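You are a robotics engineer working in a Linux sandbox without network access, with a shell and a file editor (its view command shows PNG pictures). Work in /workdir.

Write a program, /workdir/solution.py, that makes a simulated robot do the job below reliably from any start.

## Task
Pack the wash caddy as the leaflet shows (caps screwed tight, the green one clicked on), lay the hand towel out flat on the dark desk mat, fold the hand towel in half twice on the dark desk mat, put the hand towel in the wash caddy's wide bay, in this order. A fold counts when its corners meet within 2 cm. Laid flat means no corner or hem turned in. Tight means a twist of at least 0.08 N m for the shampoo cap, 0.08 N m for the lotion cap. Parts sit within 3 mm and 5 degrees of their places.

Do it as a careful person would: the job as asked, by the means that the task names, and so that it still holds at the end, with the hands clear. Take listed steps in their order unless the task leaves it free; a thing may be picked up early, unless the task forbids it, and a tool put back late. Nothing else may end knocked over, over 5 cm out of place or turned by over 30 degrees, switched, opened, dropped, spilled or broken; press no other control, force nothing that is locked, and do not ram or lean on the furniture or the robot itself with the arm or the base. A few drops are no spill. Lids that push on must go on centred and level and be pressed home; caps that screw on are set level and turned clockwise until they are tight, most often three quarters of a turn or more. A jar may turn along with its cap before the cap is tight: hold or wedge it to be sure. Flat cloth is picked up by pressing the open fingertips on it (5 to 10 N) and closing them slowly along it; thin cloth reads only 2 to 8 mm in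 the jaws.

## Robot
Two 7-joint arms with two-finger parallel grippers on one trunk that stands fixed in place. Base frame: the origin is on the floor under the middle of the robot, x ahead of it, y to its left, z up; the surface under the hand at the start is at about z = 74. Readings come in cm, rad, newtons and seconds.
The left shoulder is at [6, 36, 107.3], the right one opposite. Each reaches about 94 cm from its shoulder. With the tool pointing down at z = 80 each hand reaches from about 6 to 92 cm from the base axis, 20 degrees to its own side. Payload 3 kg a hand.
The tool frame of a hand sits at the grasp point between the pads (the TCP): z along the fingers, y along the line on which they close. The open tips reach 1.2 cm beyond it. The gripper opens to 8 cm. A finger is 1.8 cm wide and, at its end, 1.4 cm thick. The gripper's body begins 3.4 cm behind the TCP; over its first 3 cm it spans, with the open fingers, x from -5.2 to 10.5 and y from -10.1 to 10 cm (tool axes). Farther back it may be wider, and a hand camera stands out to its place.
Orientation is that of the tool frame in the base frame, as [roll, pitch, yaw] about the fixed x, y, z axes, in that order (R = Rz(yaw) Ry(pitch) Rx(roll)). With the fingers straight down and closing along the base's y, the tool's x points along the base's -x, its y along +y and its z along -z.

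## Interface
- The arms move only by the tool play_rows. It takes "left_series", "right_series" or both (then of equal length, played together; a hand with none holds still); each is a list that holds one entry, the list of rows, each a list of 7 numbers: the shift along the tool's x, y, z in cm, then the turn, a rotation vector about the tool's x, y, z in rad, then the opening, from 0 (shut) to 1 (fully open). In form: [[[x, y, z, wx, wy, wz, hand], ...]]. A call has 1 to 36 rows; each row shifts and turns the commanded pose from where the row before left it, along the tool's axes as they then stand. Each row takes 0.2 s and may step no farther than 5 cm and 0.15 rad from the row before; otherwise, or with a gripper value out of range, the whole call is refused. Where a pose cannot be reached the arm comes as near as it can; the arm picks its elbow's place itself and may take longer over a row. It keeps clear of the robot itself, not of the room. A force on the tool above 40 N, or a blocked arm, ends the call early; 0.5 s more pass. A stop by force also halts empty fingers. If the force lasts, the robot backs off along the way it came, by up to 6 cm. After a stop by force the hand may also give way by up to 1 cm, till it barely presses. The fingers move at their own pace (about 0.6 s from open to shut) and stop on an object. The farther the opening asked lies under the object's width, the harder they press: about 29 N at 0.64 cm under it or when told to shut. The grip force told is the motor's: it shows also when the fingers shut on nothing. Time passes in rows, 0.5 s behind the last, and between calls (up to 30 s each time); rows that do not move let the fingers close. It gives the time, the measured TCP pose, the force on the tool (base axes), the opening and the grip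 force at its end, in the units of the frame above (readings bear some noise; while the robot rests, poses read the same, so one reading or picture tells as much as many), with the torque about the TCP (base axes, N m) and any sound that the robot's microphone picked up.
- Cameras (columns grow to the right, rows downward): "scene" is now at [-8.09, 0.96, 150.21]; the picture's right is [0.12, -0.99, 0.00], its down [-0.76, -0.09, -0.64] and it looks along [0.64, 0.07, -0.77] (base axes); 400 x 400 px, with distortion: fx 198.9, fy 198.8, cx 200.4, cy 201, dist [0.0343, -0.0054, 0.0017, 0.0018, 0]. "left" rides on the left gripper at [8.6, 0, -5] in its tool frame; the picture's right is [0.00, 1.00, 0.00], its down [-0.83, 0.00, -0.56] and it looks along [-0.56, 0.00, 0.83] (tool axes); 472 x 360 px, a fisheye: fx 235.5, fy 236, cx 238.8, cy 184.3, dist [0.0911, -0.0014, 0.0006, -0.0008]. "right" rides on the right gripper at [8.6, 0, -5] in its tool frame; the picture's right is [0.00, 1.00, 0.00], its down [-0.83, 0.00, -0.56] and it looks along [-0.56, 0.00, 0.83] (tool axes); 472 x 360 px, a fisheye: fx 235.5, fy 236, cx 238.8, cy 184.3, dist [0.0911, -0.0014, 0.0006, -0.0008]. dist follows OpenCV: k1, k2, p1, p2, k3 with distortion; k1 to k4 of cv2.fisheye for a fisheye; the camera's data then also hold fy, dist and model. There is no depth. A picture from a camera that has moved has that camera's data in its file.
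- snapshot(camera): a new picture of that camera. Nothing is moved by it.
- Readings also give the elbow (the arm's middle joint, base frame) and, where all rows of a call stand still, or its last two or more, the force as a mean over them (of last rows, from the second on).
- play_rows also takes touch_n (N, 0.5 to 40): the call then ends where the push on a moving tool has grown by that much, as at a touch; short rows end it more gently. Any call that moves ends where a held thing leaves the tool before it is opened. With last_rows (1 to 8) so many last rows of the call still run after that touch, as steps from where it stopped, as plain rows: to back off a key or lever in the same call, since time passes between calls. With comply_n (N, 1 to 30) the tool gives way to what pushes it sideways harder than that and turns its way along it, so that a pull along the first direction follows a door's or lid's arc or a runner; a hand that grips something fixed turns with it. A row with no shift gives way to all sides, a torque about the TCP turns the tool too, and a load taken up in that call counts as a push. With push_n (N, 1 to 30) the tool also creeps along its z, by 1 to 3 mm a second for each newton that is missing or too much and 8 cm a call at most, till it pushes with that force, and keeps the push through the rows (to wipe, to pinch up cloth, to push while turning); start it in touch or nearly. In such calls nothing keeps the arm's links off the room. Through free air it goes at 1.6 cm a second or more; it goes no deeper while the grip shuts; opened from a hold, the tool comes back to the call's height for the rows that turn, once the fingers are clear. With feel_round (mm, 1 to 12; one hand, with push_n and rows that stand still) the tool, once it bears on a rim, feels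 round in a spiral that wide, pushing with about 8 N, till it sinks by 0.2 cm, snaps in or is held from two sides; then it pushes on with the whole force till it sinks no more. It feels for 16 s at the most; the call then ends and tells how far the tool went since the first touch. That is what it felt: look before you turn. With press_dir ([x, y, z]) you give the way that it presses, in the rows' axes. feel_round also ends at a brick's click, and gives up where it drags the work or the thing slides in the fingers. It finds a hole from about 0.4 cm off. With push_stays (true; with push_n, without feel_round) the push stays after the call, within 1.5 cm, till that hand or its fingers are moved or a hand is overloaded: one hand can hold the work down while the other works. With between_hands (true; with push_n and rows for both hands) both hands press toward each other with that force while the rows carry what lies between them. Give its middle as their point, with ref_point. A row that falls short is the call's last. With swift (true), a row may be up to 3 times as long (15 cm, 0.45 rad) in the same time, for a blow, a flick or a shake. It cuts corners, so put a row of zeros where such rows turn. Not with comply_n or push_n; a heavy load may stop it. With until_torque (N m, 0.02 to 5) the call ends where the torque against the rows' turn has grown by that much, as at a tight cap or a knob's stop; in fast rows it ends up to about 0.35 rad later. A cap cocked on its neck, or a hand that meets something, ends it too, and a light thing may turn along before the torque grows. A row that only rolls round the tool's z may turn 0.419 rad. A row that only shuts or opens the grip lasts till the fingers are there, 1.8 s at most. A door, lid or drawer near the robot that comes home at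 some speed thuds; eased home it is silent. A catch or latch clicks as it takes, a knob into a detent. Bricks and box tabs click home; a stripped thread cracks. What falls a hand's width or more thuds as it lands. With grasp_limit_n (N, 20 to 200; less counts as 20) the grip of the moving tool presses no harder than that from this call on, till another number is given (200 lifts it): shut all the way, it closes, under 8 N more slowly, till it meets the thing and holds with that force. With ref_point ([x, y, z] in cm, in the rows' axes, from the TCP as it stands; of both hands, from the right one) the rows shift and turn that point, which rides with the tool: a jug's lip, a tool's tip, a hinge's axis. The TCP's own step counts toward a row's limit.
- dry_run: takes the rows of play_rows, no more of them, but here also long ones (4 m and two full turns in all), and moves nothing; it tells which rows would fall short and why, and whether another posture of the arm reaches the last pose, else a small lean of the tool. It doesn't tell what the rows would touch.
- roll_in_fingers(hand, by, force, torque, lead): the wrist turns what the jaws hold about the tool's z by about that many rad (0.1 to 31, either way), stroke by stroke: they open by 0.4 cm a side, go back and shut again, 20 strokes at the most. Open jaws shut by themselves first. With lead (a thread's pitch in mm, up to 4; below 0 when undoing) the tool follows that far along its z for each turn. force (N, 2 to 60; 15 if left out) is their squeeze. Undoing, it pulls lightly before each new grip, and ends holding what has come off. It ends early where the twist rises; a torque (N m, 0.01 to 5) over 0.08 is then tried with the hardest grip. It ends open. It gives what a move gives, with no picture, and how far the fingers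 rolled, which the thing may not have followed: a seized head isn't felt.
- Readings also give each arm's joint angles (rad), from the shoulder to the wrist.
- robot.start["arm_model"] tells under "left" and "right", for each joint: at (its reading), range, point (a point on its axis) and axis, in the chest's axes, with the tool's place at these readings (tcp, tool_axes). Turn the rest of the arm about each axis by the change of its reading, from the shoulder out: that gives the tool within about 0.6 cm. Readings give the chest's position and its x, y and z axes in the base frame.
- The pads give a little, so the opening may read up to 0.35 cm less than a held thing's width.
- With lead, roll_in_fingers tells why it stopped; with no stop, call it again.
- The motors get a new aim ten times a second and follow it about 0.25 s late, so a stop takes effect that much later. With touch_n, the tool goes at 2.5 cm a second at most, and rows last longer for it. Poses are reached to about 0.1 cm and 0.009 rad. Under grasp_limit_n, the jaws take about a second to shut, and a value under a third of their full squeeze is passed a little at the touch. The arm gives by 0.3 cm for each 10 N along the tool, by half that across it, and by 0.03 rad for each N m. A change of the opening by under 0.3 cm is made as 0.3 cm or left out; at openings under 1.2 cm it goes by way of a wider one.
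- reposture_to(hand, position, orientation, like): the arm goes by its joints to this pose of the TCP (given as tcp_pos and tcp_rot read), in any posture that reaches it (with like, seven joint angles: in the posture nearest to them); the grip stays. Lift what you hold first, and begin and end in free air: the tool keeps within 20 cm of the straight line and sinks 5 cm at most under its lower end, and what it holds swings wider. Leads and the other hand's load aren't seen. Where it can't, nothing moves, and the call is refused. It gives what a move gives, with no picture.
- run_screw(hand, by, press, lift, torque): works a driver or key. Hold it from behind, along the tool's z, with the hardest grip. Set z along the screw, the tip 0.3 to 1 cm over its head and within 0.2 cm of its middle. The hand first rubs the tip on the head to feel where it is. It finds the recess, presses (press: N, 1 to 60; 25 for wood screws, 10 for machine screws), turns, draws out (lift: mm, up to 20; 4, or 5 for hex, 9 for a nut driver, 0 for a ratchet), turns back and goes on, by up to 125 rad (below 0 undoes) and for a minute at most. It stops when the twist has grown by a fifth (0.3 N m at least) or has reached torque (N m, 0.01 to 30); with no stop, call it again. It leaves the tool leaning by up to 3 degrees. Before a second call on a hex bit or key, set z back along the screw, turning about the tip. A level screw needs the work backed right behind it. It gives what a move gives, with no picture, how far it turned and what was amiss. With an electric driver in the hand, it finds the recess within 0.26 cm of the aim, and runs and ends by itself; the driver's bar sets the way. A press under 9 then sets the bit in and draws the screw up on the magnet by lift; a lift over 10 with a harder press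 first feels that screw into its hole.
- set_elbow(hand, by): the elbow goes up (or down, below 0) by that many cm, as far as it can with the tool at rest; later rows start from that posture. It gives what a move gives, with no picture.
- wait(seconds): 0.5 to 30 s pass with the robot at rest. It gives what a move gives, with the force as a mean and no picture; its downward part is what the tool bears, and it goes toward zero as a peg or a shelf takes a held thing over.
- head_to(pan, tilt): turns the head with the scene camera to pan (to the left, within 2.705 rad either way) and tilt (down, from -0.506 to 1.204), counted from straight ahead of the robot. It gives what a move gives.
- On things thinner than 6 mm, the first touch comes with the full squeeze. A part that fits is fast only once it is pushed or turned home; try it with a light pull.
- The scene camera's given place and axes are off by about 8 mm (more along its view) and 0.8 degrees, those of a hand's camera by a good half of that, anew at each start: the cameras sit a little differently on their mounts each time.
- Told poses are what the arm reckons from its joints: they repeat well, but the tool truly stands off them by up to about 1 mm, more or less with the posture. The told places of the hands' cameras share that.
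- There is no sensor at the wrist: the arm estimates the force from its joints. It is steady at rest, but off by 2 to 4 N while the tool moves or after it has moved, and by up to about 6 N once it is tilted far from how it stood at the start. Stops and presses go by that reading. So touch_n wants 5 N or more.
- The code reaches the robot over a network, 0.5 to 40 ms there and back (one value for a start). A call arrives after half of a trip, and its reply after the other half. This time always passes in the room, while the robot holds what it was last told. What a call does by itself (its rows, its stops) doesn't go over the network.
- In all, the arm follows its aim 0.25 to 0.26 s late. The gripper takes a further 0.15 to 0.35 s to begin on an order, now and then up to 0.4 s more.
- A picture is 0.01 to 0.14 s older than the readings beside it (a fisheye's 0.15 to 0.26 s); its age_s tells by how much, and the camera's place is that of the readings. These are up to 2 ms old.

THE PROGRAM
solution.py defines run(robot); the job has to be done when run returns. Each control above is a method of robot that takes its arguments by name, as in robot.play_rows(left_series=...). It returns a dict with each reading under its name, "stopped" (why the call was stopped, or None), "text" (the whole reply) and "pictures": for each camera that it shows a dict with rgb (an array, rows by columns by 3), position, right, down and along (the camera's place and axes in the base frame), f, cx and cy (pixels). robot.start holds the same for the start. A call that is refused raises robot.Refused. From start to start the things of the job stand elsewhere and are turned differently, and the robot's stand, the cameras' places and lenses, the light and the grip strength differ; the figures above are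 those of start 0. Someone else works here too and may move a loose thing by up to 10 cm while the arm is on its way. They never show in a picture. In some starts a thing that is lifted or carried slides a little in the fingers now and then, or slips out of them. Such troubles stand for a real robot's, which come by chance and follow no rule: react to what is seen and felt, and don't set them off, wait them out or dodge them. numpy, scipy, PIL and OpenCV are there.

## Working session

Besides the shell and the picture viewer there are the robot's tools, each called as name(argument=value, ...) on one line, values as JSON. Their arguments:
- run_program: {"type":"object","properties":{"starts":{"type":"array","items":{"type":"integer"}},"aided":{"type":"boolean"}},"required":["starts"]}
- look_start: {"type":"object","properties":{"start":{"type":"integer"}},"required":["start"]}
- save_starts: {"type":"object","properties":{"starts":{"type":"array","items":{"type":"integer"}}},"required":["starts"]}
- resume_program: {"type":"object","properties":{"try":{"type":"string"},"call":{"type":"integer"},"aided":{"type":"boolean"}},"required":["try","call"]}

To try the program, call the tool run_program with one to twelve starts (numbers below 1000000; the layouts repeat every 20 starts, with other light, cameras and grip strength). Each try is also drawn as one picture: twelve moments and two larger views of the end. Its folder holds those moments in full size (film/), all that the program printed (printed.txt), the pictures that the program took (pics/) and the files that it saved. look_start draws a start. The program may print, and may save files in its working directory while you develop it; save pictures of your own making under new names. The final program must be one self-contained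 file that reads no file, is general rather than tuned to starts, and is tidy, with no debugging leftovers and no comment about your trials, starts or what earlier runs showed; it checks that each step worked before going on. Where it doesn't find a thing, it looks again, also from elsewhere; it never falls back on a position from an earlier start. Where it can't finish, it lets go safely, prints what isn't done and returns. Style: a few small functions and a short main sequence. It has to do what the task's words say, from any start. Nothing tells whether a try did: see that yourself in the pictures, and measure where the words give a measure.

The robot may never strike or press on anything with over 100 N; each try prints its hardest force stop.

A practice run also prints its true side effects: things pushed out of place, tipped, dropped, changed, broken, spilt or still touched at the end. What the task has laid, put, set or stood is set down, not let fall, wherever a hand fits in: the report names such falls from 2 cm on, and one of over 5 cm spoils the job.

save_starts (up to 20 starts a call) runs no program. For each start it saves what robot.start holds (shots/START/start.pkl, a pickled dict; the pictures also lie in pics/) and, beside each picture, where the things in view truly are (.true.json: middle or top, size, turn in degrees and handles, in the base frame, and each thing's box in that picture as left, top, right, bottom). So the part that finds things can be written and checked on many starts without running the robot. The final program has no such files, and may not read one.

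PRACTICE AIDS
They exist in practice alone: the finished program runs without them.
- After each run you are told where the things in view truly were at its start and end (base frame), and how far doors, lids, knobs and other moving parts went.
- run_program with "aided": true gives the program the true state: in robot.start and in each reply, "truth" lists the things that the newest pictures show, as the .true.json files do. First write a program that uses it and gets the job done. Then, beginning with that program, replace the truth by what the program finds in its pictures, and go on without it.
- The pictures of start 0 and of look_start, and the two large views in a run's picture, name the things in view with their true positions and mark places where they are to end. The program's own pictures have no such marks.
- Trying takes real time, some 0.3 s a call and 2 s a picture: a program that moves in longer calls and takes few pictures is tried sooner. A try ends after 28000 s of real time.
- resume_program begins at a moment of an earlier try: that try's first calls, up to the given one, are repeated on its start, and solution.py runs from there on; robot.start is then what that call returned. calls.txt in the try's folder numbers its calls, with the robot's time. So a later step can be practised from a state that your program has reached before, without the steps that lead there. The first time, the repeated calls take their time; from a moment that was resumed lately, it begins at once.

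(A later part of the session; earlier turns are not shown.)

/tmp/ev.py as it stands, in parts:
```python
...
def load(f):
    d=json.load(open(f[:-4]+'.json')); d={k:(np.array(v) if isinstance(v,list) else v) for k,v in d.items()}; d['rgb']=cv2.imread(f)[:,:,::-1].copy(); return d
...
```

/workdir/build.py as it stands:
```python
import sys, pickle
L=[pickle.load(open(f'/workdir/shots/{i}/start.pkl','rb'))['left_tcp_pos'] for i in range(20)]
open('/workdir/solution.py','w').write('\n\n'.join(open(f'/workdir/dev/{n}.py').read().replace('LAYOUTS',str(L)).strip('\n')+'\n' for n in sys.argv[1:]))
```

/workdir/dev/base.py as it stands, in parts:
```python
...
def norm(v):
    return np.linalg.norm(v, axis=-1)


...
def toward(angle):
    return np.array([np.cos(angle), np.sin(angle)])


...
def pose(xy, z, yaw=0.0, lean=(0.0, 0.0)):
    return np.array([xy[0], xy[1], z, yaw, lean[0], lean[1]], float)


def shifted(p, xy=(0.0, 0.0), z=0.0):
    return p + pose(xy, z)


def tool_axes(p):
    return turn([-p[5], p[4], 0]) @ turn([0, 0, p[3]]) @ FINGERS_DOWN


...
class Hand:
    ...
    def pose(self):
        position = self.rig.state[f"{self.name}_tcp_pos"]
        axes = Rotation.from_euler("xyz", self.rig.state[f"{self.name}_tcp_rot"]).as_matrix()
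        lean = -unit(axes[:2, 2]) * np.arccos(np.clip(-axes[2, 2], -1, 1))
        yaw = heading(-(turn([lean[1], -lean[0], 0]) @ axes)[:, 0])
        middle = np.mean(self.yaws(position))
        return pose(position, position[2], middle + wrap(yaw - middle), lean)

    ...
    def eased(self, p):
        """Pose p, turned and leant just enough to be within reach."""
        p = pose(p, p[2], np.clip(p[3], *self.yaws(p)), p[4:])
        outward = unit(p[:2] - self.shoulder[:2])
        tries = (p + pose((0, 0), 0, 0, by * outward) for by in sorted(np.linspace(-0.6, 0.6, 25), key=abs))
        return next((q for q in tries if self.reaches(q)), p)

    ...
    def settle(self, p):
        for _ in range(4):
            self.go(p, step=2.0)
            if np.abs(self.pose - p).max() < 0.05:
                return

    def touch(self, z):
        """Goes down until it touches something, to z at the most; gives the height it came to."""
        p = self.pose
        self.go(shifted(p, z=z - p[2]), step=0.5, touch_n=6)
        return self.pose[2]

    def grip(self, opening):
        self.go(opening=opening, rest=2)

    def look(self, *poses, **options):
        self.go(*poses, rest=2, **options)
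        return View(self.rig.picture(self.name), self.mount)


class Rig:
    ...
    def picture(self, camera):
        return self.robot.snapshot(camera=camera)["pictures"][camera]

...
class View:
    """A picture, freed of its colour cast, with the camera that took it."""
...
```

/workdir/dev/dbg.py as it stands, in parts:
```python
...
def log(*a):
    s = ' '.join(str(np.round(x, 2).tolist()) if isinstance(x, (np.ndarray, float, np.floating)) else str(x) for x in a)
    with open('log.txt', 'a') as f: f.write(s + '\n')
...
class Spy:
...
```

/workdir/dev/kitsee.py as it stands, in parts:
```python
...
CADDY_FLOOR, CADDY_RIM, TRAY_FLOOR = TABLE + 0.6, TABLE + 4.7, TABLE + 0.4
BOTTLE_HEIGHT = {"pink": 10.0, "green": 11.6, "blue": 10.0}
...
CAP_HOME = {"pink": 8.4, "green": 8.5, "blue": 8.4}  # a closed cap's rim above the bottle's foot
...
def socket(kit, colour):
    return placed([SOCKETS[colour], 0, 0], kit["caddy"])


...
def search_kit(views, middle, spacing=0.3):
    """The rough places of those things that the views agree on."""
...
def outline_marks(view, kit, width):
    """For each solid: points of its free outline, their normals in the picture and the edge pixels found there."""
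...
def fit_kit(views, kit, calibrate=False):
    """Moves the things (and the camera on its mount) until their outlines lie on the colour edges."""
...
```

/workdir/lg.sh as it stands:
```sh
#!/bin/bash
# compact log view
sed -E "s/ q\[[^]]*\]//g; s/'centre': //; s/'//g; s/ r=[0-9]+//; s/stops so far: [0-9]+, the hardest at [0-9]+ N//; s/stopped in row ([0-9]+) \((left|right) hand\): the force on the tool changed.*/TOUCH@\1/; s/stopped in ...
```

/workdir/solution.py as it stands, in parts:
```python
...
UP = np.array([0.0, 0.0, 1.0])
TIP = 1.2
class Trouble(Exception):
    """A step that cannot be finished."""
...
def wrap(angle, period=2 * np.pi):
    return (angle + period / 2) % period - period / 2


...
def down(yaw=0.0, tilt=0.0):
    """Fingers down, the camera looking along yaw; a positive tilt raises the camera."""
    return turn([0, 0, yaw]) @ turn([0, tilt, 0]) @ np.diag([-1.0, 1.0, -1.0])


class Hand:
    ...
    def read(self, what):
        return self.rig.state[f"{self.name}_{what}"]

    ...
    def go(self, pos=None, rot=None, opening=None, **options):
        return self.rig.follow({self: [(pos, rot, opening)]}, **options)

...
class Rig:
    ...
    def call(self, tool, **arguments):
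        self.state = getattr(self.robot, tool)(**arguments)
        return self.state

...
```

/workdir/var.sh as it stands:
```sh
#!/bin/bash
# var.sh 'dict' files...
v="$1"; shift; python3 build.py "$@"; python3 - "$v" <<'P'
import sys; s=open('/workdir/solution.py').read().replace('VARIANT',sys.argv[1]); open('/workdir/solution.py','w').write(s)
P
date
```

```bash
cd /workdir; for s in 6 1; do ./lg.sh runs/004_start$s/log.txt | grep -v snap | tail -16 | cut -c1-420; echo; done; grep -h -i -o ".\{60\}click.\{60\}" runs/004_start*/log.txt runs/004_start*/calls.txt | head; grep -h roll_in runs/004_start1/log.txt | cut -c1-700
```

```text
TRUE mist bottle {[35.9,-35.8,80.4],yaw: -86.0,tilt: 0}
 #111 t=197.2 r:p[35.76,-35.79,89.78] F[3.5,-0.5,0.4] g2.84 
 #112 t=197.9 r:p[35.97,-35.81,89.29] F[1.5,0.9,-0.2] g2.84 
 #113 t=198.6 r:p[35.88,-35.79,89.13] F[2.0,0.5,-0.3] g2.84 
 #114 t=199.3 r:p[35.9,-35.78,89.24] F[1.5,0.3,-1.1] g2.84 
TRUE mist cap {[35.9,-35.8,88.5],yaw: -91.0,tilt: 0}
TRUE mist bottle {[35.9,-35.8,80.4],yaw: -86.0,tilt: 0}
 #116 t=202.2 {touch_n: 6} r:p[35.91,-35.78,85.75] F[1.9,0.5,0.4] g2.84 TOUCH@10
TRUE mist cap {[35.9,-35.8,85.0],yaw: -91.0,tilt: 0}
TRUE mist bottle {[35.9,-35.8,80.4],yaw: -86.0,tilt: 0}
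TRUE mist cap {[36.1,-35.8,84.9],yaw: -91.0,tilt: 0}
TRUE mist bottle {[36.0,-35.8,80.4],yaw: -86.0,tilt: 0}
 #120 t=207.6 r:p[36.06,-35.79,85.6] F[1.4,-0.2,-1.5] g5.54 
 #121 t=208.9 r:p[38.86,-35.77,90.18] F[2.4,-0.3,-1.7] g5.54 
TRUE mist cap {[36.0,-35.8,84.9],yaw: -91.0,tilt: 0}
TRUE mist bottle {[36.0,-35.8,80.4],yaw: -86.0,tilt: 0}

 #101 t=140.6 r:p[66.99,-46.73,76.99] F[-0.3,0.2,-0.8] g2.85 
TRUE mist cap {[67.0,-46.7,76.2],yaw: -91.0,tilt: 0}
TRUE mist bottle {[50.8,-28.9,80.4],yaw: -85.0,tilt: 0}
 #103 t=143.9 r:p[50.81,-28.92,89.72] F[0.3,0.1,-0.8] g2.85 
 #104 t=144.7 r:p[50.81,-28.93,89.2] F[0.3,0.6,-0.6] g2.85 
TRUE mist cap {[50.8,-28.9,88.4],yaw: -91.0,tilt: 0}
TRUE mist bottle {[50.8,-28.9,80.4],yaw: -85.0,tilt: 0}
 #106 t=147.6 {touch_n: 6} r:p[50.83,-28.89,85.74] F[-0.8,0.6,-0.3] g2.85 TOUCH@10
TRUE mist cap {[50.9,-28.9,85.0],yaw: -91.0,tilt: 0}
TRUE mist bottle {[50.8,-28.9,80.4],yaw: -85.0,tilt: 0}
TRUE mist cap {[50.9,-28.9,84.9],yaw: -91.0,tilt: 0}
TRUE mist bottle {[50.9,-28.9,80.4],yaw: -85.0,tilt: 0}
 #110 t=153.1 r:p[51.02,-28.89,85.59] F[-0.4,0.5,-0.7] g5.55 
 #111 t=154.4 r:p[50.6,-28.93,90.03] F[-0.5,0.2,-0.9] g5.55 
TRUE mist cap {[50.9,-28.8,84.9],yaw: -91.0,tilt: 0}
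TRUE mist bottle {[50.9,-28.8,80.4],yaw: -85.0,tilt: 0}

  #67 t=85.6 r=176 roll_in_fingers {'by': 12, 'force': 20, 'torque': 0.15, 'lead': 3} r:p[66.59, -31.71, 86.21] F[-0.3, -0.1, -0.9] g0.0 q[0.0, 0.5, 0.1, 2.0, -0.0, 0.7, -0.8] fingers rolled: 2.269 strokes: 2 stopped: the grip shut on nothing
  #69 t=87.7 r=181 roll_in_fingers {'by': 12, 'force': 20, 'torque': 0.15, 'lead': 3} r:p[66.59, -31.71, 86.21] F[-0.3, -0.1, -1.0] g0.0 q[0.0, 0.5, 0.1, 2.0, -0.0, 0.7, -0.8] fingers rolled: 0.0 strokes: 0 stopped: the jaws are shut, and hold nothing
  #90 t=129.1 r=257 roll_in_fingers {'by': 12, 'force': 20, 'torque': 0.15, 'lead': 3} r:p[58.83, -30.16, 86.28] F[0.6, -0.1, -0.6] g0.0 q[0.2, 0.3, -0.1, 2.3, 0.1, 0.6, -0.8] stops so far: 1, the hardest at 40 N fingers rolled: 2.269 strokes: 2 stopped: the grip shut on nothing
  #92 t=131.2 r=262 roll_in_fingers {'by': 12, 'force': 20, 'torque': 0.15, 'lead': 3} r:p[58.83, -30.17, 86.28] F[0.6, -0.1, -0.6] g0.0 q[0.2, 0.3, -0.1, 2.3, 0.1, 0.6, -0.8] stops so far: 1, the hardest at 40 N fingers rolled: 0.0 strokes: 0 stopped: the jaws are shut, and hold nothing
```

```bash
cd /workdir; python3 - <<'P'
import pickle,json,numpy as np
for i in range(20):
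    s=pickle.load(open(f'shots/{i}/start.pkl','rb'))
    T={t['name']:t for t in json.load(open(f'shots/{i}/pics/000_scene.true.json'))['things']}
    c=np.array(T['wash caddy']['centre'][:2])
    print(i,c,s['left_tcp_pos'],s['right_tcp_pos'],s['right_tcp_rot'],s['chest position'],s['head pan, tilt'] if 'head pan, tilt' in s else '', (np.array(T['wash caddy leaflet']['centre'][:2])-c).round(1), T['wash caddy leaflet']['yaw'])
print([k for k in s])
P
```

```text
0 [53.5 -7. ] [53.43, 29.0, 107.85] [61.04, -16.17, 106.16] [3.141, 0.0, -3.141] [-0.0, 0.02, 107.32] [0.115, 0.874] [27.7  3. ] -86.0
1 [ 58.5 -22. ] [55.89, 11.52, 105.08] [52.94, -32.88, 102.62] [-3.141, 0.0, 3.141] [-0.02, 0.0, 107.31] [-0.08, 0.815] [28.2  1.7] -92.0
2 [ 53.5 -12. ] [55.82, 28.48, 107.4] [53.54, -27.67, 105.86] [-3.141, 0.0, -3.14] [-0.01, -0.02, 107.31] [0.075, 0.693] [28.8  0.5] -92.0
3 [ 53.5 -27. ] [57.15, 14.79, 103.77] [51.81, -43.94, 100.76] [-3.141, -0.002, -3.139] [-0.01, -0.0, 107.3] [-0.162, 0.955] [29.4  0.6] -93.0
4 [ 48.5 -17. ] [62.25, 25.2, 102.87] [48.23, -26.33, 102.01] [-3.141, 0.0, -3.142] [-0.01, -0.01, 107.31] [-0.009, 1.023] [29.7  3.3] -99.0
5 [ 53.5 -12. ] [53.18, 28.52, 104.08] [60.04, -21.02, 105.68] [3.141, 0.0, 3.142] [-0.01, 0.0, 107.3] [0.021, 0.935] [28.   2.1] -86.0
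6 [ 43.5 -27. ] [66.91, 1.69, 103.18] [44.54, -34.26, 104.79] [-3.141, 0.0, -3.142] [0.0, 0.01, 107.3] [-0.182, 0.909] [28.   1.6] -92.0
7 [ 48.5 -27. ] [67.77, 3.9, 105.12] [44.77, -29.28, 101.72] [-3.141, 0.0, -3.14] [-0.01, -0.01, 107.3] [-0.169, 1.044] [27. -1.] -90.0
8 [ 53.5 -17. ] [54.27, 15.65, 99.56] [50.4, -26.67, 108.44] [-3.141, 0.0, 3.141] [0.0, 0.0, 107.3] [0.002, 0.709] [26.8  1. ] -88.0
9 [ 43.5 -12. ] [52.45, 20.58, 100.22] [54.19, -26.88, 109.37] [-3.141, 0.0, 3.14] [-0.02, 0.02, 107.3] [0.033, 0.782] [27. -1.] -90.0
10 [ 53.5 -17. ] [55.48, 16.62, 104.79] [48.79, -25.65, 102.65] [-3.141, 0.0, -3.141] [0.01, -0.02, 107.31] [0.009, 0.675] [29.4  3.4] -82.0
11 [ 48.5 -17. ] [55.98, 15.64, 105.37] [53.0, -24.62, 101.01] [-3.141, 0.0, -3.142] [0.01, -0.0, 107.31] [-0.024, 0.848] [29.2  2.7] -93.0
12 [ 48.5 -17. ] [56.52, 12.52, 108.04] [58.35, -27.28, 107.39] [-3.142, 0.0, 3.14] [0.0, -0.01, 107.3] [-0.021, 0.808] [29.4  2.3] -93.0
13 [ 43.5 -17. ] [57.46, 12.06, 108.52] [51.77, -28.45, 99.6] [3.141, 0.0, 3.14] [-0.0, -0.01, 107.29] [-0.017, 0.855] [28.3  1.9] -84.0
14 [ 48.5 -17. ] [60.61, 25.81, 107.34] [59.59, -36.48, 103.81] [3.142, -0.002, -3.141] [-0.01, 0.01, 107.3] [0.01, 0.773] [29.4  1.7] -91.0
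15 [ 48.5 -17. ] [64.34, 18.23, 98.56] [53.78, -30.7, 101.35] [-3.141, 0.0, 3.14] [-0.01, 0.0, 107.31] [-0.01, 1.025] [29.   0.3] -88.0
16 [ 48.5 -17. ] [49.15, 16.83, 109.1] [48.1, -24.02, 108.26] [-3.142, 0.0, -3.141] [0.01, 0.0, 107.3] [-0.017, 0.853] [27.7 -0.6] -91.0
17 [ 53.5 -17. ] [58.11, 25.08, 102.76] [52.17, -24.55, 100.62] [-3.141, 0.0, 3.139] [-0.01, 0.01, 107.3] [-0.017, 0.871] [26.8  2.4] -91.0
18 [ 53.5 -22. ] [60.29, 16.93, 104.54] [53.48, -27.58, 102.9] [3.141, 0.0, 3.141] [-0.02, -0.01, 107.31] [-0.106, 0.922] [29.6  2.3] -98.0
19 [ 58.5 -27. ] [64.7, 13.81, 108.86] [55.96, -38.84, 100.85] [3.141, -0.003, 3.141] [0.01, 0.01, 107.29] [-0.145, 0.923] [28.5  2.8] -83.0
['stopped', 'text', 't', 'left_tcp_pos', 'left_tcp_rot', 'left_ft_force', 'left_moment', 'left_finger_gap', 'left_grip_force', 'left_joint angles', 'left_elbow', 'right_tcp_pos', 'right_tcp_rot', 'right_ft_force', 'right_moment', 'right_finger_gap', 'right_grip_force', 'right_joint angles', 'right_elbow', 'chest position', 'chest axes', 'head pan, tilt', 'pictures', 'arm_model']
```

```bash
cd /workdir; grep -h "push_n': 25" runs/004_start*/log.txt | cut -c1-600; grep -h roll_in runs/004_start{0,6,3}/log.txt | cut -c1-60,130-700 | head -8; python3 - <<'P'
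import pickle
s=pickle.load(open('shots/0/start.pkl','rb')); print(s['text'][:1500]); print(s['arm_model']['right'])
P
```

```text
  #118 t=196.3 r=384  {'push_n': 25} r:p[45.48, -16.45, 85.6] F[-4.6, -1.8, 24.8] g2.86 q[0.8, 0.1, -0.4, 2.6, 0.1, 0.4, 0.4] heard: snap stops so far: 2, the hardest at 40 N
  #108 t=150.8 r=302  {'push_n': 25} r:p[50.9, -28.92, 85.6] F[-7.6, 0.5, 25.6] g2.85 q[0.4, 0.1, -0.2, 2.6, 0.1, 0.4, 0.1] heard: snap stops so far: 1, the hardest at 40 N
  #120 t=271.2 r=501  {'push_n': 25} r:p[45.49, -36.63, 85.6] F[-6.4, -0.7, 27.1] g2.86 q[0.3, 0.0, -0.3, 2.7, 0.0, 0.4, -0.0] heard: snap stops so far: 2, the hardest at 40 N
  #118 t=205.3 r=384  {'push_n': 25} r:p[36.06, -35.78, 85.58] F[-4.2, -0.4, 24.3] g2.84 q[0.4, -0.2, -0.5, 3.0, -0.4, 0.3, 0.2] heard: snap stops so far: 2, the hardest at 40 N
  #114 t=243.9 r=492  {'push_n': 25} r:p[35.57, -21.23, 85.63] F[-7.9, -3.6, 24.6] g2.85 q[0.2, -0.2, 0.3, 2.9, 0.1, 0.3, 0.4] heard: snap stops so far: 2, the hardest at 40 N
  #75 t=119.7 r=236 roll_in_fingers {'by': 12, 'force': 20,  g4.44 q[0.4, 0.4, -0.1, 2.1, 0.1, 0.6, -0.3] stops so far: 1, the hardest at 40 N fingers rolled: 12.008 strokes: 6
  #77 t=134.4 r=261 roll_in_fingers {'by': 12, 'force': 20, g4.39 q[0.4, 0.4, -0.1, 2.1, 0.0, 0.6, -0.4] stops so far: 1, the hardest at 40 N fingers rolled: 0.559 strokes: 2 stopped: the twist at the wrist rose to the torque asked for
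  #100 t=175.2 r=336 roll_in_fingers {'by': 12, 'force': 20,2] g0.0 q[0.7, 0.3, -0.3, 2.4, 0.2, 0.5, -0.8] heard: thud stops so far: 2, the hardest at 40 N fingers rolled: 2.094 strokes: 2 stopped: the grip shut on nothing
  #102 t=177.2 r=341 roll_in_fingers {'by': 12, 'force': 20,] g0.0 q[0.7, 0.3, -0.3, 2.4, 0.2, 0.5, -0.8] stops so far: 2, the hardest at 40 N fingers rolled: 0.0 strokes: 0 stopped: the jaws are shut, and hold nothing
  #74 t=89.0 r=176 roll_in_fingers {'by': 12, 'force': 20, 'g0.0 q[-0.1, 0.1, 0.1, 2.5, -0.0, 0.5, -1.4] stops so far: 1, the hardest at 40 N fingers rolled: 1.745 strokes: 2 stopped: the grip shut on nothing
  #76 t=91.0 r=180 roll_in_fingers {'by': 12, 'force': 20, 'g0.0 q[-0.1, 0.1, 0.1, 2.5, -0.0, 0.5, -1.4] stops so far: 1, the hardest at 40 N fingers rolled: 0.0 strokes: 0 stopped: the jaws are shut, and hold nothing
  #97 t=167.9 r=307 roll_in_fingers {'by': 12, 'force': 20, ] g4.41 q[0.0, -0.1, 0.0, 2.8, -0.0, 0.4, -0.5] stops so far: 2, the hardest at 40 N fingers rolled: 12.008 strokes: 6
  #99 t=184.3 r=333 roll_in_fingers {'by': 12, 'force': 20, 1] g4.23 q[-0.0, -0.0, 0.1, 2.8, -0.0, 0.4, 0.6] stops so far: 2, the hardest at 40 N fingers rolled: 1.518 strokes: 3 stopped: the twist at the wrist rose to the torque asked for
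t: 0.0
left_tcp_pos: [53.43, 29.0, 107.85]
left_tcp_rot: [3.142, 0.0, -3.142]
left_ft_force: [0.0, 0.0, 0.0]
left_moment: [0.0, 0.0, 0.0]
left_finger_gap: 8.01
left_grip_force: 0.1
left_joint angles: [0.047, -0.208, 0.096, 2.283, 0.023, 1.066, 0.129]
left_elbow: [7.51, 35.1, 139.91]
right_tcp_pos: [61.04, -16.17, 106.16]
right_tcp_rot: [3.141, 0.0, -3.141]
right_ft_force: [0.0, 0.0, 0.0]
right_moment: [0.0, 0.0, 0.0]
right_finger_gap: 8.01
right_grip_force: 0.0
right_joint angles: [0.262, 0.12, 0.086, 1.941, -0.012, 1.08, 0.353]
right_elbow: [17.39, -32.18, 137.69]
chest position: [-0.0, 0.02, 107.32]
chest axes: [[1.0, 0.0, 0.0], [0.0, 1.0, 0.0], [0.0, 0.0, 1.0]]
head pan, tilt: [0.115, 0.874]
{'at': [0.2625, 0.1206, 0.08639, 1.94133, -0.01169, 1.08106, 0.35343], 'range': [[-2.86234, 2.86234], [-1.72788, 1.72788], [-2.86234, 2.86234], [0.10472, 3.03687], [-2.86234, 2.86234], [-0.57596, 3.12414], [-3.64774, 2.07694]], 'point': [[6.0, -36.0, 0.0], [6.0, -36.0, 0.0], [9.67, -35.01, 31.37], [17.36, -32.21, 30.38], [52.82, -19.22, 19.57], [52.82, -19.22, 19.57], [61.06, -16.18, 8.86]], 'axis': [[0.0, 0.0, 1.0], [-0.2595, 0.9657, 0.0], [0.1161, 0.0312, 0.9927], [-0.3412, 0.9399, 0.0104], [0.8274, 0.3055, -0.4712], [-0.3464, 0.9381, 0.0001], [-0.0008, -0.0002, -1.0]], 'slides': [False, False, False, False, False, False, False], 'tcp': [61.06, -16.18, -1.14], 'tool_axes': [[-1.0, -0.0003, 0.0008], [-0.0003, 1.0, -0.0002], [-0.0008, -0.0002, -1.0]]}
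```

```bash
cd /workdir; cat >> dev/kitsee.py <<'P'


def shows(view, kit, thing):
    """Whether the colour edges in the view bear out the thing's place."""
    return sum(len(own) for _, name, own, _, _ in outline_marks(view, kit, 1.5) if name == thing) >= 14
P
cat > dev/kitdo.py <<'P'
# ---------------------------------------------------------------- packing the kit

PACKING_ORDER = [("bottle", "pink"), ("bottle", "green"), ("bottle", "blue"), ("cap", "pink"), ("cap", "blue"), ("cap", "green")]
OVER_KIT = TABLE + 13.5  # what passes at this height clears the tallest bottle


def find_with_head(rig, find):
    """What find makes of the scene camera's picture; it turns the head until there is something."""
    for pan in (None, 0.0, -0.5, 0.5):
        if pan is not None:
            rig.call("head_to", pan=pan, tilt=0.9)
        found = find(View(rig.picture("scene")))
        if found is not None:
            return found
    raise Trouble("the head camera finds nothing")


def route(hand, goal, height):
    """The way to the goal: up to height, across and down."""
    height = max(height, goal[2])
    here = hand.pose
    return [hand.eased(shifted(here, z=max(height - here[2], 0))), hand.eased(shifted(goal, z=height - goal[2])), hand.eased(goal)]


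def survey(hand, kit, wanted, calibrate=False):
    """Finds the kit anew from several sides, and from further ones while a wanted thing is missing."""
    middle = kit["caddy"][:2] + [0, -8] if kit else find_with_head(hand.rig, kit_middle)
    views = []
    for height, yaws in ((24, (1.6, 0.0, -1.3)), (31, (-0.7, 0.8)), (27, (2.2, 0.3))):
        views += [hand.look(*route(hand, pose(middle - 2 * toward(yaw), TABLE + height, yaw, 0.25 * toward(yaw)), 0)) for yaw in yaws]
        found = search_kit(views, middle)
        if all(thing in found for thing in wanted):
            return fit_kit(views, found, calibrate)
    raise Trouble(f"cannot find {[thing for thing in wanted if thing not in found]}")


def aim(hand, kit, thing, stance, hang=TIP):
    """Hovers over the thing, and finds it again if it has moved. What the hand holds hangs that far down."""
    for _ in range(5):
        view = hand.look(*route(hand, stance(), OVER_KIT + hang))
        if hang > TIP and hand.gap < 1:
            raise Trouble("it slipped out of the fingers")
        before, fitted = kit[thing], fit_kit([view], kit)
        if not shows(view, fitted, thing):
            kit.update(survey(hand, kit, ["caddy", thing]))
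            continue
        kit[thing] = fitted[thing]
        if norm(before[:2] - kit[thing][:2]) < 0.5:
            return
    raise Trouble(f"cannot get a steady sight of {thing}")


def hold(kit, thing, place):
    """The pose in which the hand holds the thing when that stands at the place."""
    kind, colour = thing
    if kind == "bottle":
        yaw = wrap(place[3], np.pi / 2)
        return pose(place, place[2] + BOTTLE_HEIGHT[colour] * 0.6 + 1.6, yaw, 0.25 * toward(yaw))
    if colour == "green":
        return pose(place, place[2] + 2.6, 0.0, (0.25, 0.0))
    return pose(place, place[2] + 1.7, np.pi / 2 if place[2] < CADDY_RIM else 0.0)


def fetch(hand, kit, thing):
    """Grips the thing and lifts it a little; gives the pose of the grip."""
    width, clearance = (3.6, 7.0) if thing[0] == "bottle" else (2.9, 6.0)
    hand.opening = width + 2.6
    aim(hand, kit, thing, lambda: shifted(hold(kit, thing, kit[thing]), z=clearance))
    grasp = hold(kit, thing, kit[thing])
    hand.settle(hand.eased(shifted(grasp, z=clearance - 2)))
    hand.go(grasp, step=0.5, touch_n=8)
    if hand.pose[2] > grasp[2] + 0.5:
        raise Trouble(f"something is in the way of {thing}")
    hand.settle(grasp)
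    hand.grip(0)
    if abs(hand.gap - width) > 0.35:
        raise Trouble(f"the grip missed {thing}")
    hand.go(shifted(grasp, z=2), step=1.0)
    return grasp


def insert_bottle(hand, kit, thing):
    def seat():
        return hold(kit, thing, np.r_[socket(kit, thing[1]), kit["caddy"][3]])

    for _ in range(3):
        aim(hand, kit, "caddy", lambda: shifted(seat(), z=6.5), seat()[2] - CADDY_FLOOR)
        hand.settle(shifted(seat(), z=5.5))
        if hand.touch(seat()[2] - 0.6) < seat()[2] + 2.5:
            return
    raise Trouble(f"{thing} does not go into its socket")


def put_cap_on(hand, kit, thing):
    """Sets the cap level on its bottle's neck."""
    colour = thing[1]
    bottle = ("bottle", colour)

    def home():
        return hold(kit, thing, np.r_[kit[bottle][:2], CADDY_FLOOR + CAP_HOME[colour], 0])

    neck = BOTTLE_HEIGHT[colour] - CAP_HOME[colour]
    for _ in range(3):
        aim(hand, kit, bottle, lambda: shifted(home(), z=neck + 3.5), 2.7)
        hand.settle(hand.eased(shifted(home(), z=neck + 0.8)))
        spy(hand, 'over neck', thing, home())
        hand.go(shifted(home(), z=-0.3), step=0.4, touch_n=6)
        if hand.pose[2] < home()[2] + 1.1:
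            return
        hand.go(rest=5, push_n=8, feel_round=4, press_dir=(-tool_axes(hand.pose)[2]).tolist())
        if hand.pose[2] < home()[2] + 1.1:
            return
    raise Trouble(f"{thing} does not sit on its neck")


def screw_tight(hand):
    for _ in range(3):
        reply = hand.rig.call("roll_in_fingers", hand=hand.name, by=16, force=20, torque=0.15, lead=3)
        if "rose to the torque" in reply["text"]:
            return
        if "nothing" in reply["text"]:
            break
    raise Trouble("the cap did not come tight")


def click_on(hand):
    hand.go(rest=12, push_n=25, press_dir=(-tool_axes(hand.pose)[2]).tolist())


def is_home(kit, thing):
    kind, colour = thing
    if kind == "bottle":
        return norm(kit[thing][:2] - socket(kit, colour)[:2]) < 0.6
    return kit[thing][2] > CADDY_RIM and kit[thing][2] - kit["bottle", colour][2] < CAP_HOME[colour] + 0.4


def pack_part(hand, kit, thing):
    grasp = fetch(hand, kit, thing)
    try:
        if thing[0] == "bottle":
            insert_bottle(hand, kit, thing)
        else:
            put_cap_on(hand, kit, thing)
    except Trouble:
        if hand.gap > 1:
            hand.go(*route(hand, shifted(grasp, z=3), OVER_KIT + grasp[2] - TABLE))
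            hand.touch(grasp[2] - 0.5)
        raise
    if thing == ("cap", "green"):
        click_on(hand)
    elif thing[0] == "cap":
        screw_tight(hand)


def pack_caddy(rig):
    hand, everything = rig.right, ["caddy", *PACKING_ORDER]
    kit = survey(hand, None, everything, calibrate=True)
    for _ in range(14):
        spy_kit(hand, kit)
        thing = next((thing for thing in PACKING_ORDER if not is_home(kit, thing)), None)
        if thing is None:
            return kit
        try:
            pack_part(hand, kit, thing)
        except Trouble as trouble:
            print(trouble); log('TROUBLE', trouble)
        hand.grip(min(hand.gap + 2, 6) if hand.gap > 1 else 6)
        hand.go(hand.eased(shifted(hand.pose, z=5)), step=2)
        kit = survey(hand, kit, everything)
    raise Trouble(f"{thing} could not be packed")
P
cat >> dev/dbg.py <<'P'
NAMES={('bottle','pink'):'shampoo bottle',('bottle','green'):'mist bottle',('bottle','blue'):'lotion bottle',('cap','pink'):'shampoo cap',('cap','green'):'mist cap',('cap','blue'):'lotion cap'}
def spy_kit(hand, kit):
    T = hand.rig.robot.truth; out = {}
    for k, v in kit.items():
        n = 'wash caddy' if k == 'caddy' else NAMES[k]
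        t = np.zeros(2) if n not in T else np.array(T[n]['centre'][:2]) + ([0, -9.75] if k == 'caddy' else 0)
        out[k if k == 'caddy' else k[0][0] + k[1][0]] = np.r_[v[:2] - t, v[2:3 if k[0] == 'cap' else 4]].round(2).tolist()
    log('KIT', out, hand.mount.round(3).tolist())
def spy(hand, what, thing, p):
    T = hand.rig.robot.truth
    if T:
        hand.rig.robot.snapshot(camera=hand.name); log('SPY', what, thing, p, T[NAMES[thing]]['centre'], T[NAMES['bottle', thing[1]]]['centre'])
P
sed -i 's/if name == .snapshot.:/if name == "snapshot":/' dev/dbg.py
cat > dev/mk.py <<'P'
def run(robot):
    rig = Rig(Spy(robot))
    try:
        pack_caddy(rig)
    except Trouble as t:
        log('GIVE UP', t); print('give up', t)
P
./var.sh "" base dbg kitsee kitdo mk; python3 -c "import ast;ast.parse(open('solution.py').read())"
```

```text
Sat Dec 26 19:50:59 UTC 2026
```

run_program(starts=[6,1], aided=true)

```text
start 6: the program ran to its end; ended at 212 s after 130 calls; force stops 1, the hardest at 40 N; side effects: none; picture: runs/013_start6/film.png
truly, at the start (base frame, cm): shampoo bottle middle [35.0, -47.8, 79.4], turned -90.0 degrees; lotion bottle middle [52.0, -47.8, 79.4], turned -90.0 degrees; mist bottle middle [43.5, -47.8, 80.2], turned -90.0 degrees; shampoo cap middle [43.5, -54.5, 75.4], turned -90.0 degrees; lotion cap middle [35.0, -54.5, 75.4], turned -90.0 degrees; mist cap middle [52.0, -54.5, 76.2], turned -90.0 degrees; hand towel middle [44.9, 11.5, 76.6], its own corners [[37.3, 21.1, 74.3], [49.6, 18.6, 74.3], [59.5, 7.6, 74.6], [43.3, 18.6, 76.8]], 23% lying open; dark desk mat top [48.5, -11.0, 74.0], turned -90.0 degrees; wash caddy's wide bay top [43.5, -22.4, 74.6], turned -90.0 degrees; wash caddy middle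 [43.5, -27.0, 76.3], turned -90.0 degrees; socket bar switch middle [83.9, 14.8, 82.1], turned to -6.0 degrees (shut -6.0, open 6.0); wash caddy leaflet middle [71.5, -25.4, 87.3], turned -92.0 degrees; bottle tray middle [43.5, -51.0, 74.6], turned -90.0 degrees
truly, at the end (base frame, cm): shampoo bottle middle [51.7, -36.9, 79.6], turned 0.0 degrees; lotion bottle middle [43.6, -36.9, 79.6], turned -91.0 degrees; mist bottle middle [35.4, -36.9, 80.4], turned -87.0 degrees; shampoo cap middle [51.7, -36.9, 84.7], turned -87.0 degrees; lotion cap middle [35.0, -54.5, 75.4], turned -90.0 degrees; mist cap middle [52.0, -54.5, 76.2], turned -90.0 degrees; hand towel middle [44.9, 11.5, 76.6], its own corners [[37.3, 21.1, 74.3], [49.6, 18.6, 74.3], [59.5, 7.6, 74.6], [43.3, 18.6, 76.8]], 23% lying open; dark desk mat top [48.5, -11.0, 74.0], turned -90.0 degrees; wash caddy's wide bay top [43.6, -22.4, 74.6], turned -90.0 degrees; bottle tray middle [43.5, -51.0, 74.6], turned -90.0 degrees; socket bar switch middle [83.9, 14.8, 82.1], turned to -6.0 degrees (shut -6.0, open 6.0); wash caddy middle [43.6, -27.0, 76.3], turned -90.0 degrees; wash caddy leaflet middle [71.5, -25.4, 87.3], turned -92.0 degrees
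truly, parts that move: socket bar switch turns from -6 (shut) to 6 (open) degrees: -6 at the start, -6 to -6 on the way, -6 at the end
stopped in row 18 (right hand): the force on the tool passed its limit at 40 N (the readings are from after the stop); the commanded pose is now the measured one
give up cannot find [('cap', 'pink')]

start 1: the program ran to its end; ended at 1538 s after 739 calls; force stops 0; side effects: none; picture: runs/013_start1/film.png
truly, at the start (base frame, cm): shampoo bottle middle [50.0, -42.8, 79.4], turned -90.0 degrees; lotion bottle middle [67.0, -42.8, 79.4], turned -90.0 degrees; mist bottle middle [58.5, -42.8, 80.2], turned -90.0 degrees; shampoo cap middle [58.5, -49.5, 75.4], turned -90.0 degrees; lotion cap middle [50.0, -49.5, 75.4], turned -90.0 degrees; mist cap middle [67.0, -49.5, 76.2], turned -90.0 degrees; hand towel middle [59.9, 16.5, 76.6], its own corners [[52.3, 26.1, 74.3], [64.6, 23.6, 74.3], [74.5, 12.6, 74.6], [58.3, 23.6, 76.8]], 23% lying open; dark desk mat top [63.5, -6.0, 74.0], turned -90.0 degrees; wash caddy's wide bay top [58.5, -17.4, 74.6], turned -90.0 degrees; wash caddy middle [58.5, -22.0, 76.3], turned -90.0 degrees; bottle tray middle [58.5, -46.0, 74.6], turned -90.0 degrees; wash caddy leaflet middle [86.7, -20.3, 87.3], turned -92.0 degrees
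truly, at the end (base frame, cm): shampoo bottle middle [66.6, -32.9, 79.6], turned -92.0 degrees; lotion bottle middle [58.4, -32.6, 79.6], turned -92.0 degrees; mist bottle middle [50.2, -32.2, 80.4], turned -92.0 degrees; shampoo cap middle [66.6, -32.9, 84.0], turned 179.0 degrees; lotion cap middle [58.4, -32.6, 84.0], turned -180.0 degrees; mist cap middle [67.4, -48.4, 76.2], turned -103.0 degrees; hand towel middle [59.9, 16.5, 76.6], its own corners [[52.3, 26.1, 74.3], [64.6, 23.6, 74.3], [74.5, 12.6, 74.6], [58.3, 23.6, 76.8]], 23% lying open; dark desk mat top [63.5, -6.0, 74.0], turned -90.0 degrees; wash caddy's wide bay top [58.9, -18.2, 74.6], turned -92.0 degrees; bottle tray middle [58.5, -46.0, 74.6], turned -90.0 degrees; wash caddy middle [58.8, -22.8, 76.3], turned -92.0 degrees; wash caddy leaflet middle [86.7, -20.3, 87.3], turned -92.0 degrees
cannot get a steady sight of ('bottle', 'green')
cannot get a steady sight of ('bottle', 'green')
cannot get a steady sight of ('bottle', 'green')
cannot get a steady sight of ('bottle', 'green')
cannot get a steady sight of ('bottle', 'green')
cannot get a steady sight of ('bottle', 'green')
cannot get a steady sight of ('bottle', 'green')
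cannot get a steady sight of ('bottle', 'green')
cannot get a steady sight of ('bottle', 'green')
give up ('cap', 'green') could not be packed
```

```bash
cd /workdir; ./lg.sh runs/013_start6/log.txt | grep -v 'snap right' | awk '/KIT/{n++} {if(n>=4||/KIT|SPY/)print}' | cut -c1-330; echo; ./lg.sh runs/013_start1/log.txt | grep -E 'KIT|SPY|roll|feel|touch' | head -30 | cut -c1-330
```

```text
KIT {caddy: [-0.03,-0.11,74.61,-0.0],bp: [-0.02,-0.05,74.48,-0.0],cp: [-0.04,-0.07,74.39],bg: [-0.08,-0.07,74.49,-0.02],cg: [-0.03,-0.11,74.39],bb: [-0.14,-0.08,74.49,-0.0],cb: [-0.04,-0.1,74.39]} [-0.173,-0.197,0.084,0.003,0.003,0.002]
KIT {caddy: [-0.05,-0.14,74.6,0.0],bp: [0.04,-0.02,74.5,-0.03],cp: [-0.03,-0.09,74.38],bg: [-0.03,-0.06,74.49,-0.0],cg: [-0.03,-0.11,74.38],bb: [-0.1,-0.08,74.49,-0.0],cb: [-0.02,-0.08,74.38]} [-0.173,-0.197,0.084,0.003,0.003,0.002]
KIT {caddy: [-0.05,-0.15,74.6,0.0],bp: [0.05,-0.04,74.5,-0.03],cp: [-0.05,-0.08,74.4],bg: [-0.05,-0.09,74.5,0.04],cg: [-0.03,-0.11,74.39],bb: [-0.09,-0.09,74.49,-0.01],cb: [-0.02,-0.08,74.39]} [-0.173,-0.197,0.084,0.003,0.003,0.002]
KIT {caddy: [-0.07,-0.19,74.6,0.0],bp: [0.04,-0.04,74.5,-0.03],cp: [-0.03,-0.1,74.4],bg: [-0.05,-0.08,74.5,0.07],cg: [-0.04,-0.11,74.4],bb: [0.02,0.01,74.5,-0.02],cb: [-0.02,-0.08,74.4]} [-0.173,-0.197,0.084,0.003,0.003,0.002]
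 #74 t=124.2 r:p[43.37,-54.66,82.14] F[2.0,0.3,-0.2] g5.57
 #76 t=125.3 r:p[43.42,-54.68,80.11] F[1.5,-0.5,-0.5] g5.57
 #77 t=127.6 {touch_n: 8} r:p[43.46,-54.7,76.07] F[1.2,-0.5,0.0] g5.57
 #78 t=128.3 r:p[43.47,-54.66,76.07] F[0.8,-0.4,-0.6] g5.57
 #79 t=130.0 r:p[43.44,-54.71,76.07] F[0.9,-0.7,-1.2] g2.84
 #80 t=131.2 r:p[43.31,-54.67,78.11] F[2.3,-0.2,-3.5] g2.84
 #81 t=135.8 r:p[52.03,-36.93,89.74] F[2.5,-0.2,-1.9] g2.84
 #83 t=136.9 r:p[51.75,-36.95,87.13] F[1.3,-0.2,0.4] g2.84
SPY over neck (cap,pink) [51.79,-36.93,84.7,0.0,0.0,0.0] [51.9,-37.0,86.5] [51.8,-36.9,79.6]
 #85 t=138.3 {touch_n: 6} r:p[51.83,-36.98,86.2] F[0.4,0.5,0.5] g2.84 TOUCH@4
 #86 t=142.0 {push_n: 8,feel_round: 4,press_dir: [-0.0,0.0,1.0]} r:p[51.7,-36.92,85.3] F[1.0,-0.2,-0.9] g2.84 the right tool went since the first touch: [-0.11,0.04,-0.86] stopped in row 6 (right hand): it sank and bears again,or is held from two sides; the commanded pose is now the measured one
 #87 t=146.0 r:p[43.49,-54.83,84.78] F[0.9,0.4,1.2] g2.84 OVERLOAD@18
TROUBLE OVERLOAD@18
 #88 t=147.4 r:p[43.48,-54.83,84.67] F[1.5,0.4,-0.3] g4.84 
 #89 t=148.5 r:p[43.46,-54.82,89.72] F[1.5,0.9,-2.2] g4.84 
 #90 t=150.6 r:p[43.62,-46.99,98.02] F[2.1,-0.8,-0.1] g4.84 
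 #92 t=154.6 r:p[41.58,-44.93,98.01] F[4.4,0.7,-2.4] g4.84 
 #94 t=158.1 r:p[43.01,-43.04,98.02] F[1.4,0.0,-1.2] g4.84 
KIT {caddy: [-0.01,-0.19,74.6,0.0],bp: [-0.04,-0.14,74.49,-0.0],cp: [0.01,-0.13,83.42],bg: [-0.02,-0.1,74.5,0.04],cg: [-0.02,-0.1,74.39],bb: [0.05,0.01,74.5,-0.01],cb: [-0.0,-0.07,74.4]} [-0.173,-0.197,0.084,0.003,0.003,0.002]
 #96 t=162.8 r:p[43.38,-54.7,89.08] F[1.3,1.8,-0.1] g6.23 
 #98 t=163.8 r:p[43.5,-54.72,87.13] F[3.3,1.1,-1.3] g6.23 
 #99 t=164.5 r:p[43.57,-54.75,87.03] F[2.9,1.3,-1.6] g6.23 
 #100 t=165.2 r:p[43.61,-54.61,87.11] F[2.2,0.8,-2.3] g6.23 
 #101 t=165.9 r:p[43.53,-54.73,87.11] F[2.4,0.9,-1.9] g6.23 
 #102 t=168.7 {touch_n: 8} r:p[43.56,-54.74,82.23] F[1.8,-0.5,2.1] g6.23 
 #103 t=169.4 r:p[43.61,-54.68,82.22] F[1.2,-1.5,6.8] g6.23 
 #104 t=170.1 r:p[43.63,-54.72,82.21] F[1.1,-0.2,9.2] g6.23 
 #105 t=170.8 r:p[43.66,-54.69,82.21] F[1.3,-0.4,12.3] g6.23 
 #106 t=171.6 r:p[43.54,-54.71,82.2] F[3.1,0.1,13.9] g6.23 
 #107 t=173.1 r:p[43.56,-54.68,82.2] F[2.1,0.8,13.9] g3.57 
 #108 t=174.1 r:p[43.3,-54.65,83.47] F[1.7,0.5,-3.3] g3.57 
 #109 t=177.0 r:p[51.81,-36.91,88.72] F[2.0,0.3,-1.4] g3.57 
 #111 t=177.9 r:p[51.71,-36.89,87.79] F[1.9,-0.8,-2.5] g3.57 
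 #112 t=178.6 r:p[51.81,-36.94,87.63] F[2.6,-0.6,-2.9] g3.57 
 #113 t=179.4 r:p[51.72,-36.93,87.69] F[3.3,0.5,-3.3] g3.57 
 #114 t=182.6 {touch_n: 6} r:p[51.8,-36.9,82.41] F[4.2,-0.9,-1.5] g3.57 TOUCH@13
 #115 t=184.1 r:p[51.76,-36.88,82.46] F[3.1,-0.1,0.5] g5.57 
 #116 t=185.2 r:p[51.66,-36.85,87.42] F[3.0,1.0,-3.9] g5.57 
 #117 t=189.5 r:p[43.64,-46.98,98.01] F[1.7,0.5,-0.1] g5.57 
 #119 t=193.5 r:p[41.54,-44.85,98.02] F[1.6,0.2,-1.7] g5.57 
 #121 t=197.1 r:p[42.99,-43.01,97.96] F[1.0,-1.1,-1.1] g5.57 
 #123 t=199.9 r:p[42.0,-43.6,104.98] F[0.9,0.3,-1.6] g5.57 
 #125 t=203.7 r:p[42.2,-46.35,104.99] F[1.9,1.1,-1.3] g5.57 
 #127 t=208.0 r:p[44.72,-46.56,101.06] F[0.6,0.3,-0.4] g5.57 
 #129 t=212.4 r:p[41.62,-45.5,100.98] F[2.8,0.9,-2.0] g5.57 
GIVE UP cannot find [(cap,pink)]

KIT {caddy: [0.1,0.07,74.61,-0.01],bp: [-0.05,0.23,74.48,-0.02],cp: [-0.17,0.11,74.39],bg: [-0.11,0.11,74.49,-0.04],cg: [-0.17,-0.01,74.39],bb: [-0.18,0.01,74.49,-0.02],cb: [-0.16,0.24,74.4]} [0.426,-0.205,0.19,-0.006,-0.0,-0.002]
 #14 t=22.6 {touch_n: 8} r:p[49.9,-42.7,82.11] F[-0.7,0.9,-0.9] g6.19
 #23 t=34.9 {touch_n: 6} r:p[66.73,-31.69,82.23] F[0.1,-0.6,0.0] g3.57 TOUCH@13
KIT {caddy: [0.15,0.13,74.61,-0.01],bp: [0.13,0.06,74.5,-0.04],cp: [-0.18,0.14,74.39],bg: [-0.08,0.16,74.49,-0.01],cg: [-0.17,0.04,74.39],bb: [-0.16,0.05,74.49,-0.02],cb: [-0.16,0.29,74.39]} [0.426,-0.205,0.19,-0.006,-0.0,-0.002]
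 #36 t=58.6 {touch_n: 8} r:p[58.72,-42.66,83.11] F[-1.4,0.1,-1.0] g6.16
 #45 t=70.7 {touch_n: 6} r:p[50.42,-31.61,83.2] F[1.5,-1.2,-0.9] g3.53 TOUCH@13
KIT {caddy: [0.06,0.07,74.6,-0.01],bp: [0.01,0.08,74.5,-0.03],cp: [-0.18,0.15,74.38],bg: [0.09,0.15,74.5,-0.01],cg: [-0.19,0.04,74.38],bb: [-0.17,0.05,74.49,-0.01],cb: [-0.17,0.28,74.39]} [0.426,-0.205,0.19,-0.006,-0.0,-0.002]
 #59 t=95.2 {touch_n: 8} r:p[66.87,-42.63,82.17] F[-0.3,0.5,-0.8] g6.23
 #66 t=105.5 {touch_n: 6} r:p[58.43,-31.59,82.26] F[-0.1,0.1,-1.5] g3.57 TOUCH@13
KIT {caddy: [0.05,0.04,74.6,-0.01],bp: [0.01,0.06,74.5,-0.03],cp: [-0.18,0.16,74.39],bg: [0.1,0.16,74.5,-0.02],cg: [-0.2,0.05,74.39],bb: [0.04,0.24,74.5,0.01],cb: [-0.16,0.28,74.39]} [0.426,-0.205,0.19,-0.006,-0.0,-0.002]
 #80 t=131.6 {touch_n: 8} r:p[58.43,-49.4,76.07] F[0.7,1.2,-0.6] g5.59
SPY over neck (cap,pink) [66.66,-31.47,84.7,0.0,0.0,0.0] [66.7,-31.5,86.4] [66.8,-31.7,79.6]
 #90 t=144.1 {touch_n: 6} r:p[66.75,-31.57,86.1] F[0.1,0.9,-0.4] g2.81 TOUCH@5
 #91 t=161.1 {push_n: 8,feel_round: 4,press_dir: [0.0,-0.0,1.0]} r:p[66.59,-32.52,85.39] F[3.2,7.1,4.6] g2.81 the right tool went since the first touch: [-0.16,-1.01,0.05]
 #92 t=221.3 roll_in_fingers {by: 16,force: 20,torque: 0.15,lead: 3} r:p[66.71,-32.48,85.27] F[-0.7,1.7,0.3] g4.45 fingers rolled: 12.758 strokes: 7 stopped: the twist at the wrist rose to the torque asked for
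KIT {caddy: [-0.34,0.12,74.6,-0.05],bp: [0.11,0.04,74.5,-0.09],cp: [0.06,0.02,83.0],bg: [0.11,0.18,74.5,-0.05],cg: [-0.17,0.06,74.4],bb: [0.04,0.19,74.5,-0.04],cb: [-0.14,0.29,74.39]} [0.426,-0.205,0.19,-0.006,-0.0,-0.002]
 #106 t=247.1 {touch_n: 8} r:p[49.98,-49.45,76.08] F[-0.6,0.9,-1.0] g5.55
SPY over neck (cap,blue) [58.52,-31.93,84.7,0.0,0.0,0.0] [58.4,-32.0,86.4] [58.6,-32.1,79.6]
 #124 t=275.5 {touch_n: 6} r:p[58.53,-32.04,86.16] F[0.9,0.3,0.1] g2.81 TOUCH@5
 #125 t=293.1 {push_n: 8,feel_round: 4,press_dir: [-0.0,0.0,1.0]} r:p[58.68,-32.75,85.39] F[-1.1,4.0,7.9] g2.81 the right tool went since the first touch: [0.08,-0.75,0.03]
 #126 t=354.1 roll_in_fingers {by: 16,force: 20,torque: 0.15,lead: 3} r:p[58.46,-32.56,85.13] F[-0.2,1.8,0.4] g4.45 fingers rolled: 12.776 strokes: 7 stopped: the twist at the wrist rose to the torque asked for
KIT {caddy: [-0.36,0.08,74.6,-0.05],bp: [0.06,0.07,74.5,-0.07],cp: [0.06,0.07,82.94],bg: [0.06,0.19,74.5,-0.05],cg: [-0.18,0.03,74.39],bb: [0.05,0.19,74.5,-0.03],cb: [0.09,0.12,82.97]} [0.426,-0.205,0.19,-0.006,-0.0,-0.002]
 #138 t=375.5 {touch_n: 8} r:p[67.04,-49.32,77.1] F[0.8,0.3,-0.5] g5.55
 #183 t=465.9 {touch_n: 6} r:p[67.08,-49.39,76.98] F[0.4,0.2,-1.4] g2.85 TOUCH@8
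KIT {caddy: [-0.36,0.08,74.6,-0.05],bp: [0.05,0.07,74.49,-0.03],cp: [0.03,0.05,83.0],bg: [0.06,0.2,74.5,-0.05],cg: [-0.19,0.07,74.38],bb: [0.02,0.21,74.5,-0.01],cb: [0.07,0.12,82.98]} [0.426,-0.205,0.19,-0.006,-0.0,-0.002]
 #206 t=505.9 {touch_n: 8} r:p[67.12,-49.22,77.05] F[0.9,-0.5,-0.6] g5.55
 #252 t=596.8 {touch_n: 6} r:p[67.19,-49.3,77.02] F[0.7,0.2,-1.5] g2.85 TOUCH@8
KIT {caddy: [-0.35,0.08,74.6,-0.05],bp: [0.06,0.08,74.49,-0.02],cp: [0.03,0.04,83.0],bg: [0.05,0.18,74.5,-0.05],cg: [-0.18,0.02,74.38],bb: [0.05,0.21,74.49,-0.03],cb: [0.08,0.14,82.94]} [0.426,-0.205,0.19,-0.006,-0.0,-0.002]
 #273 t=635.5 {touch_n: 8} r:p[67.15,-49.22,76.99] F[0.8,0.2,-1.1] g5.55
 #319 t=726.5 {touch_n: 6} r:p[67.27,-49.11,76.95] F[1.3,0.6,-0.8] g2.85 TOUCH@8
```

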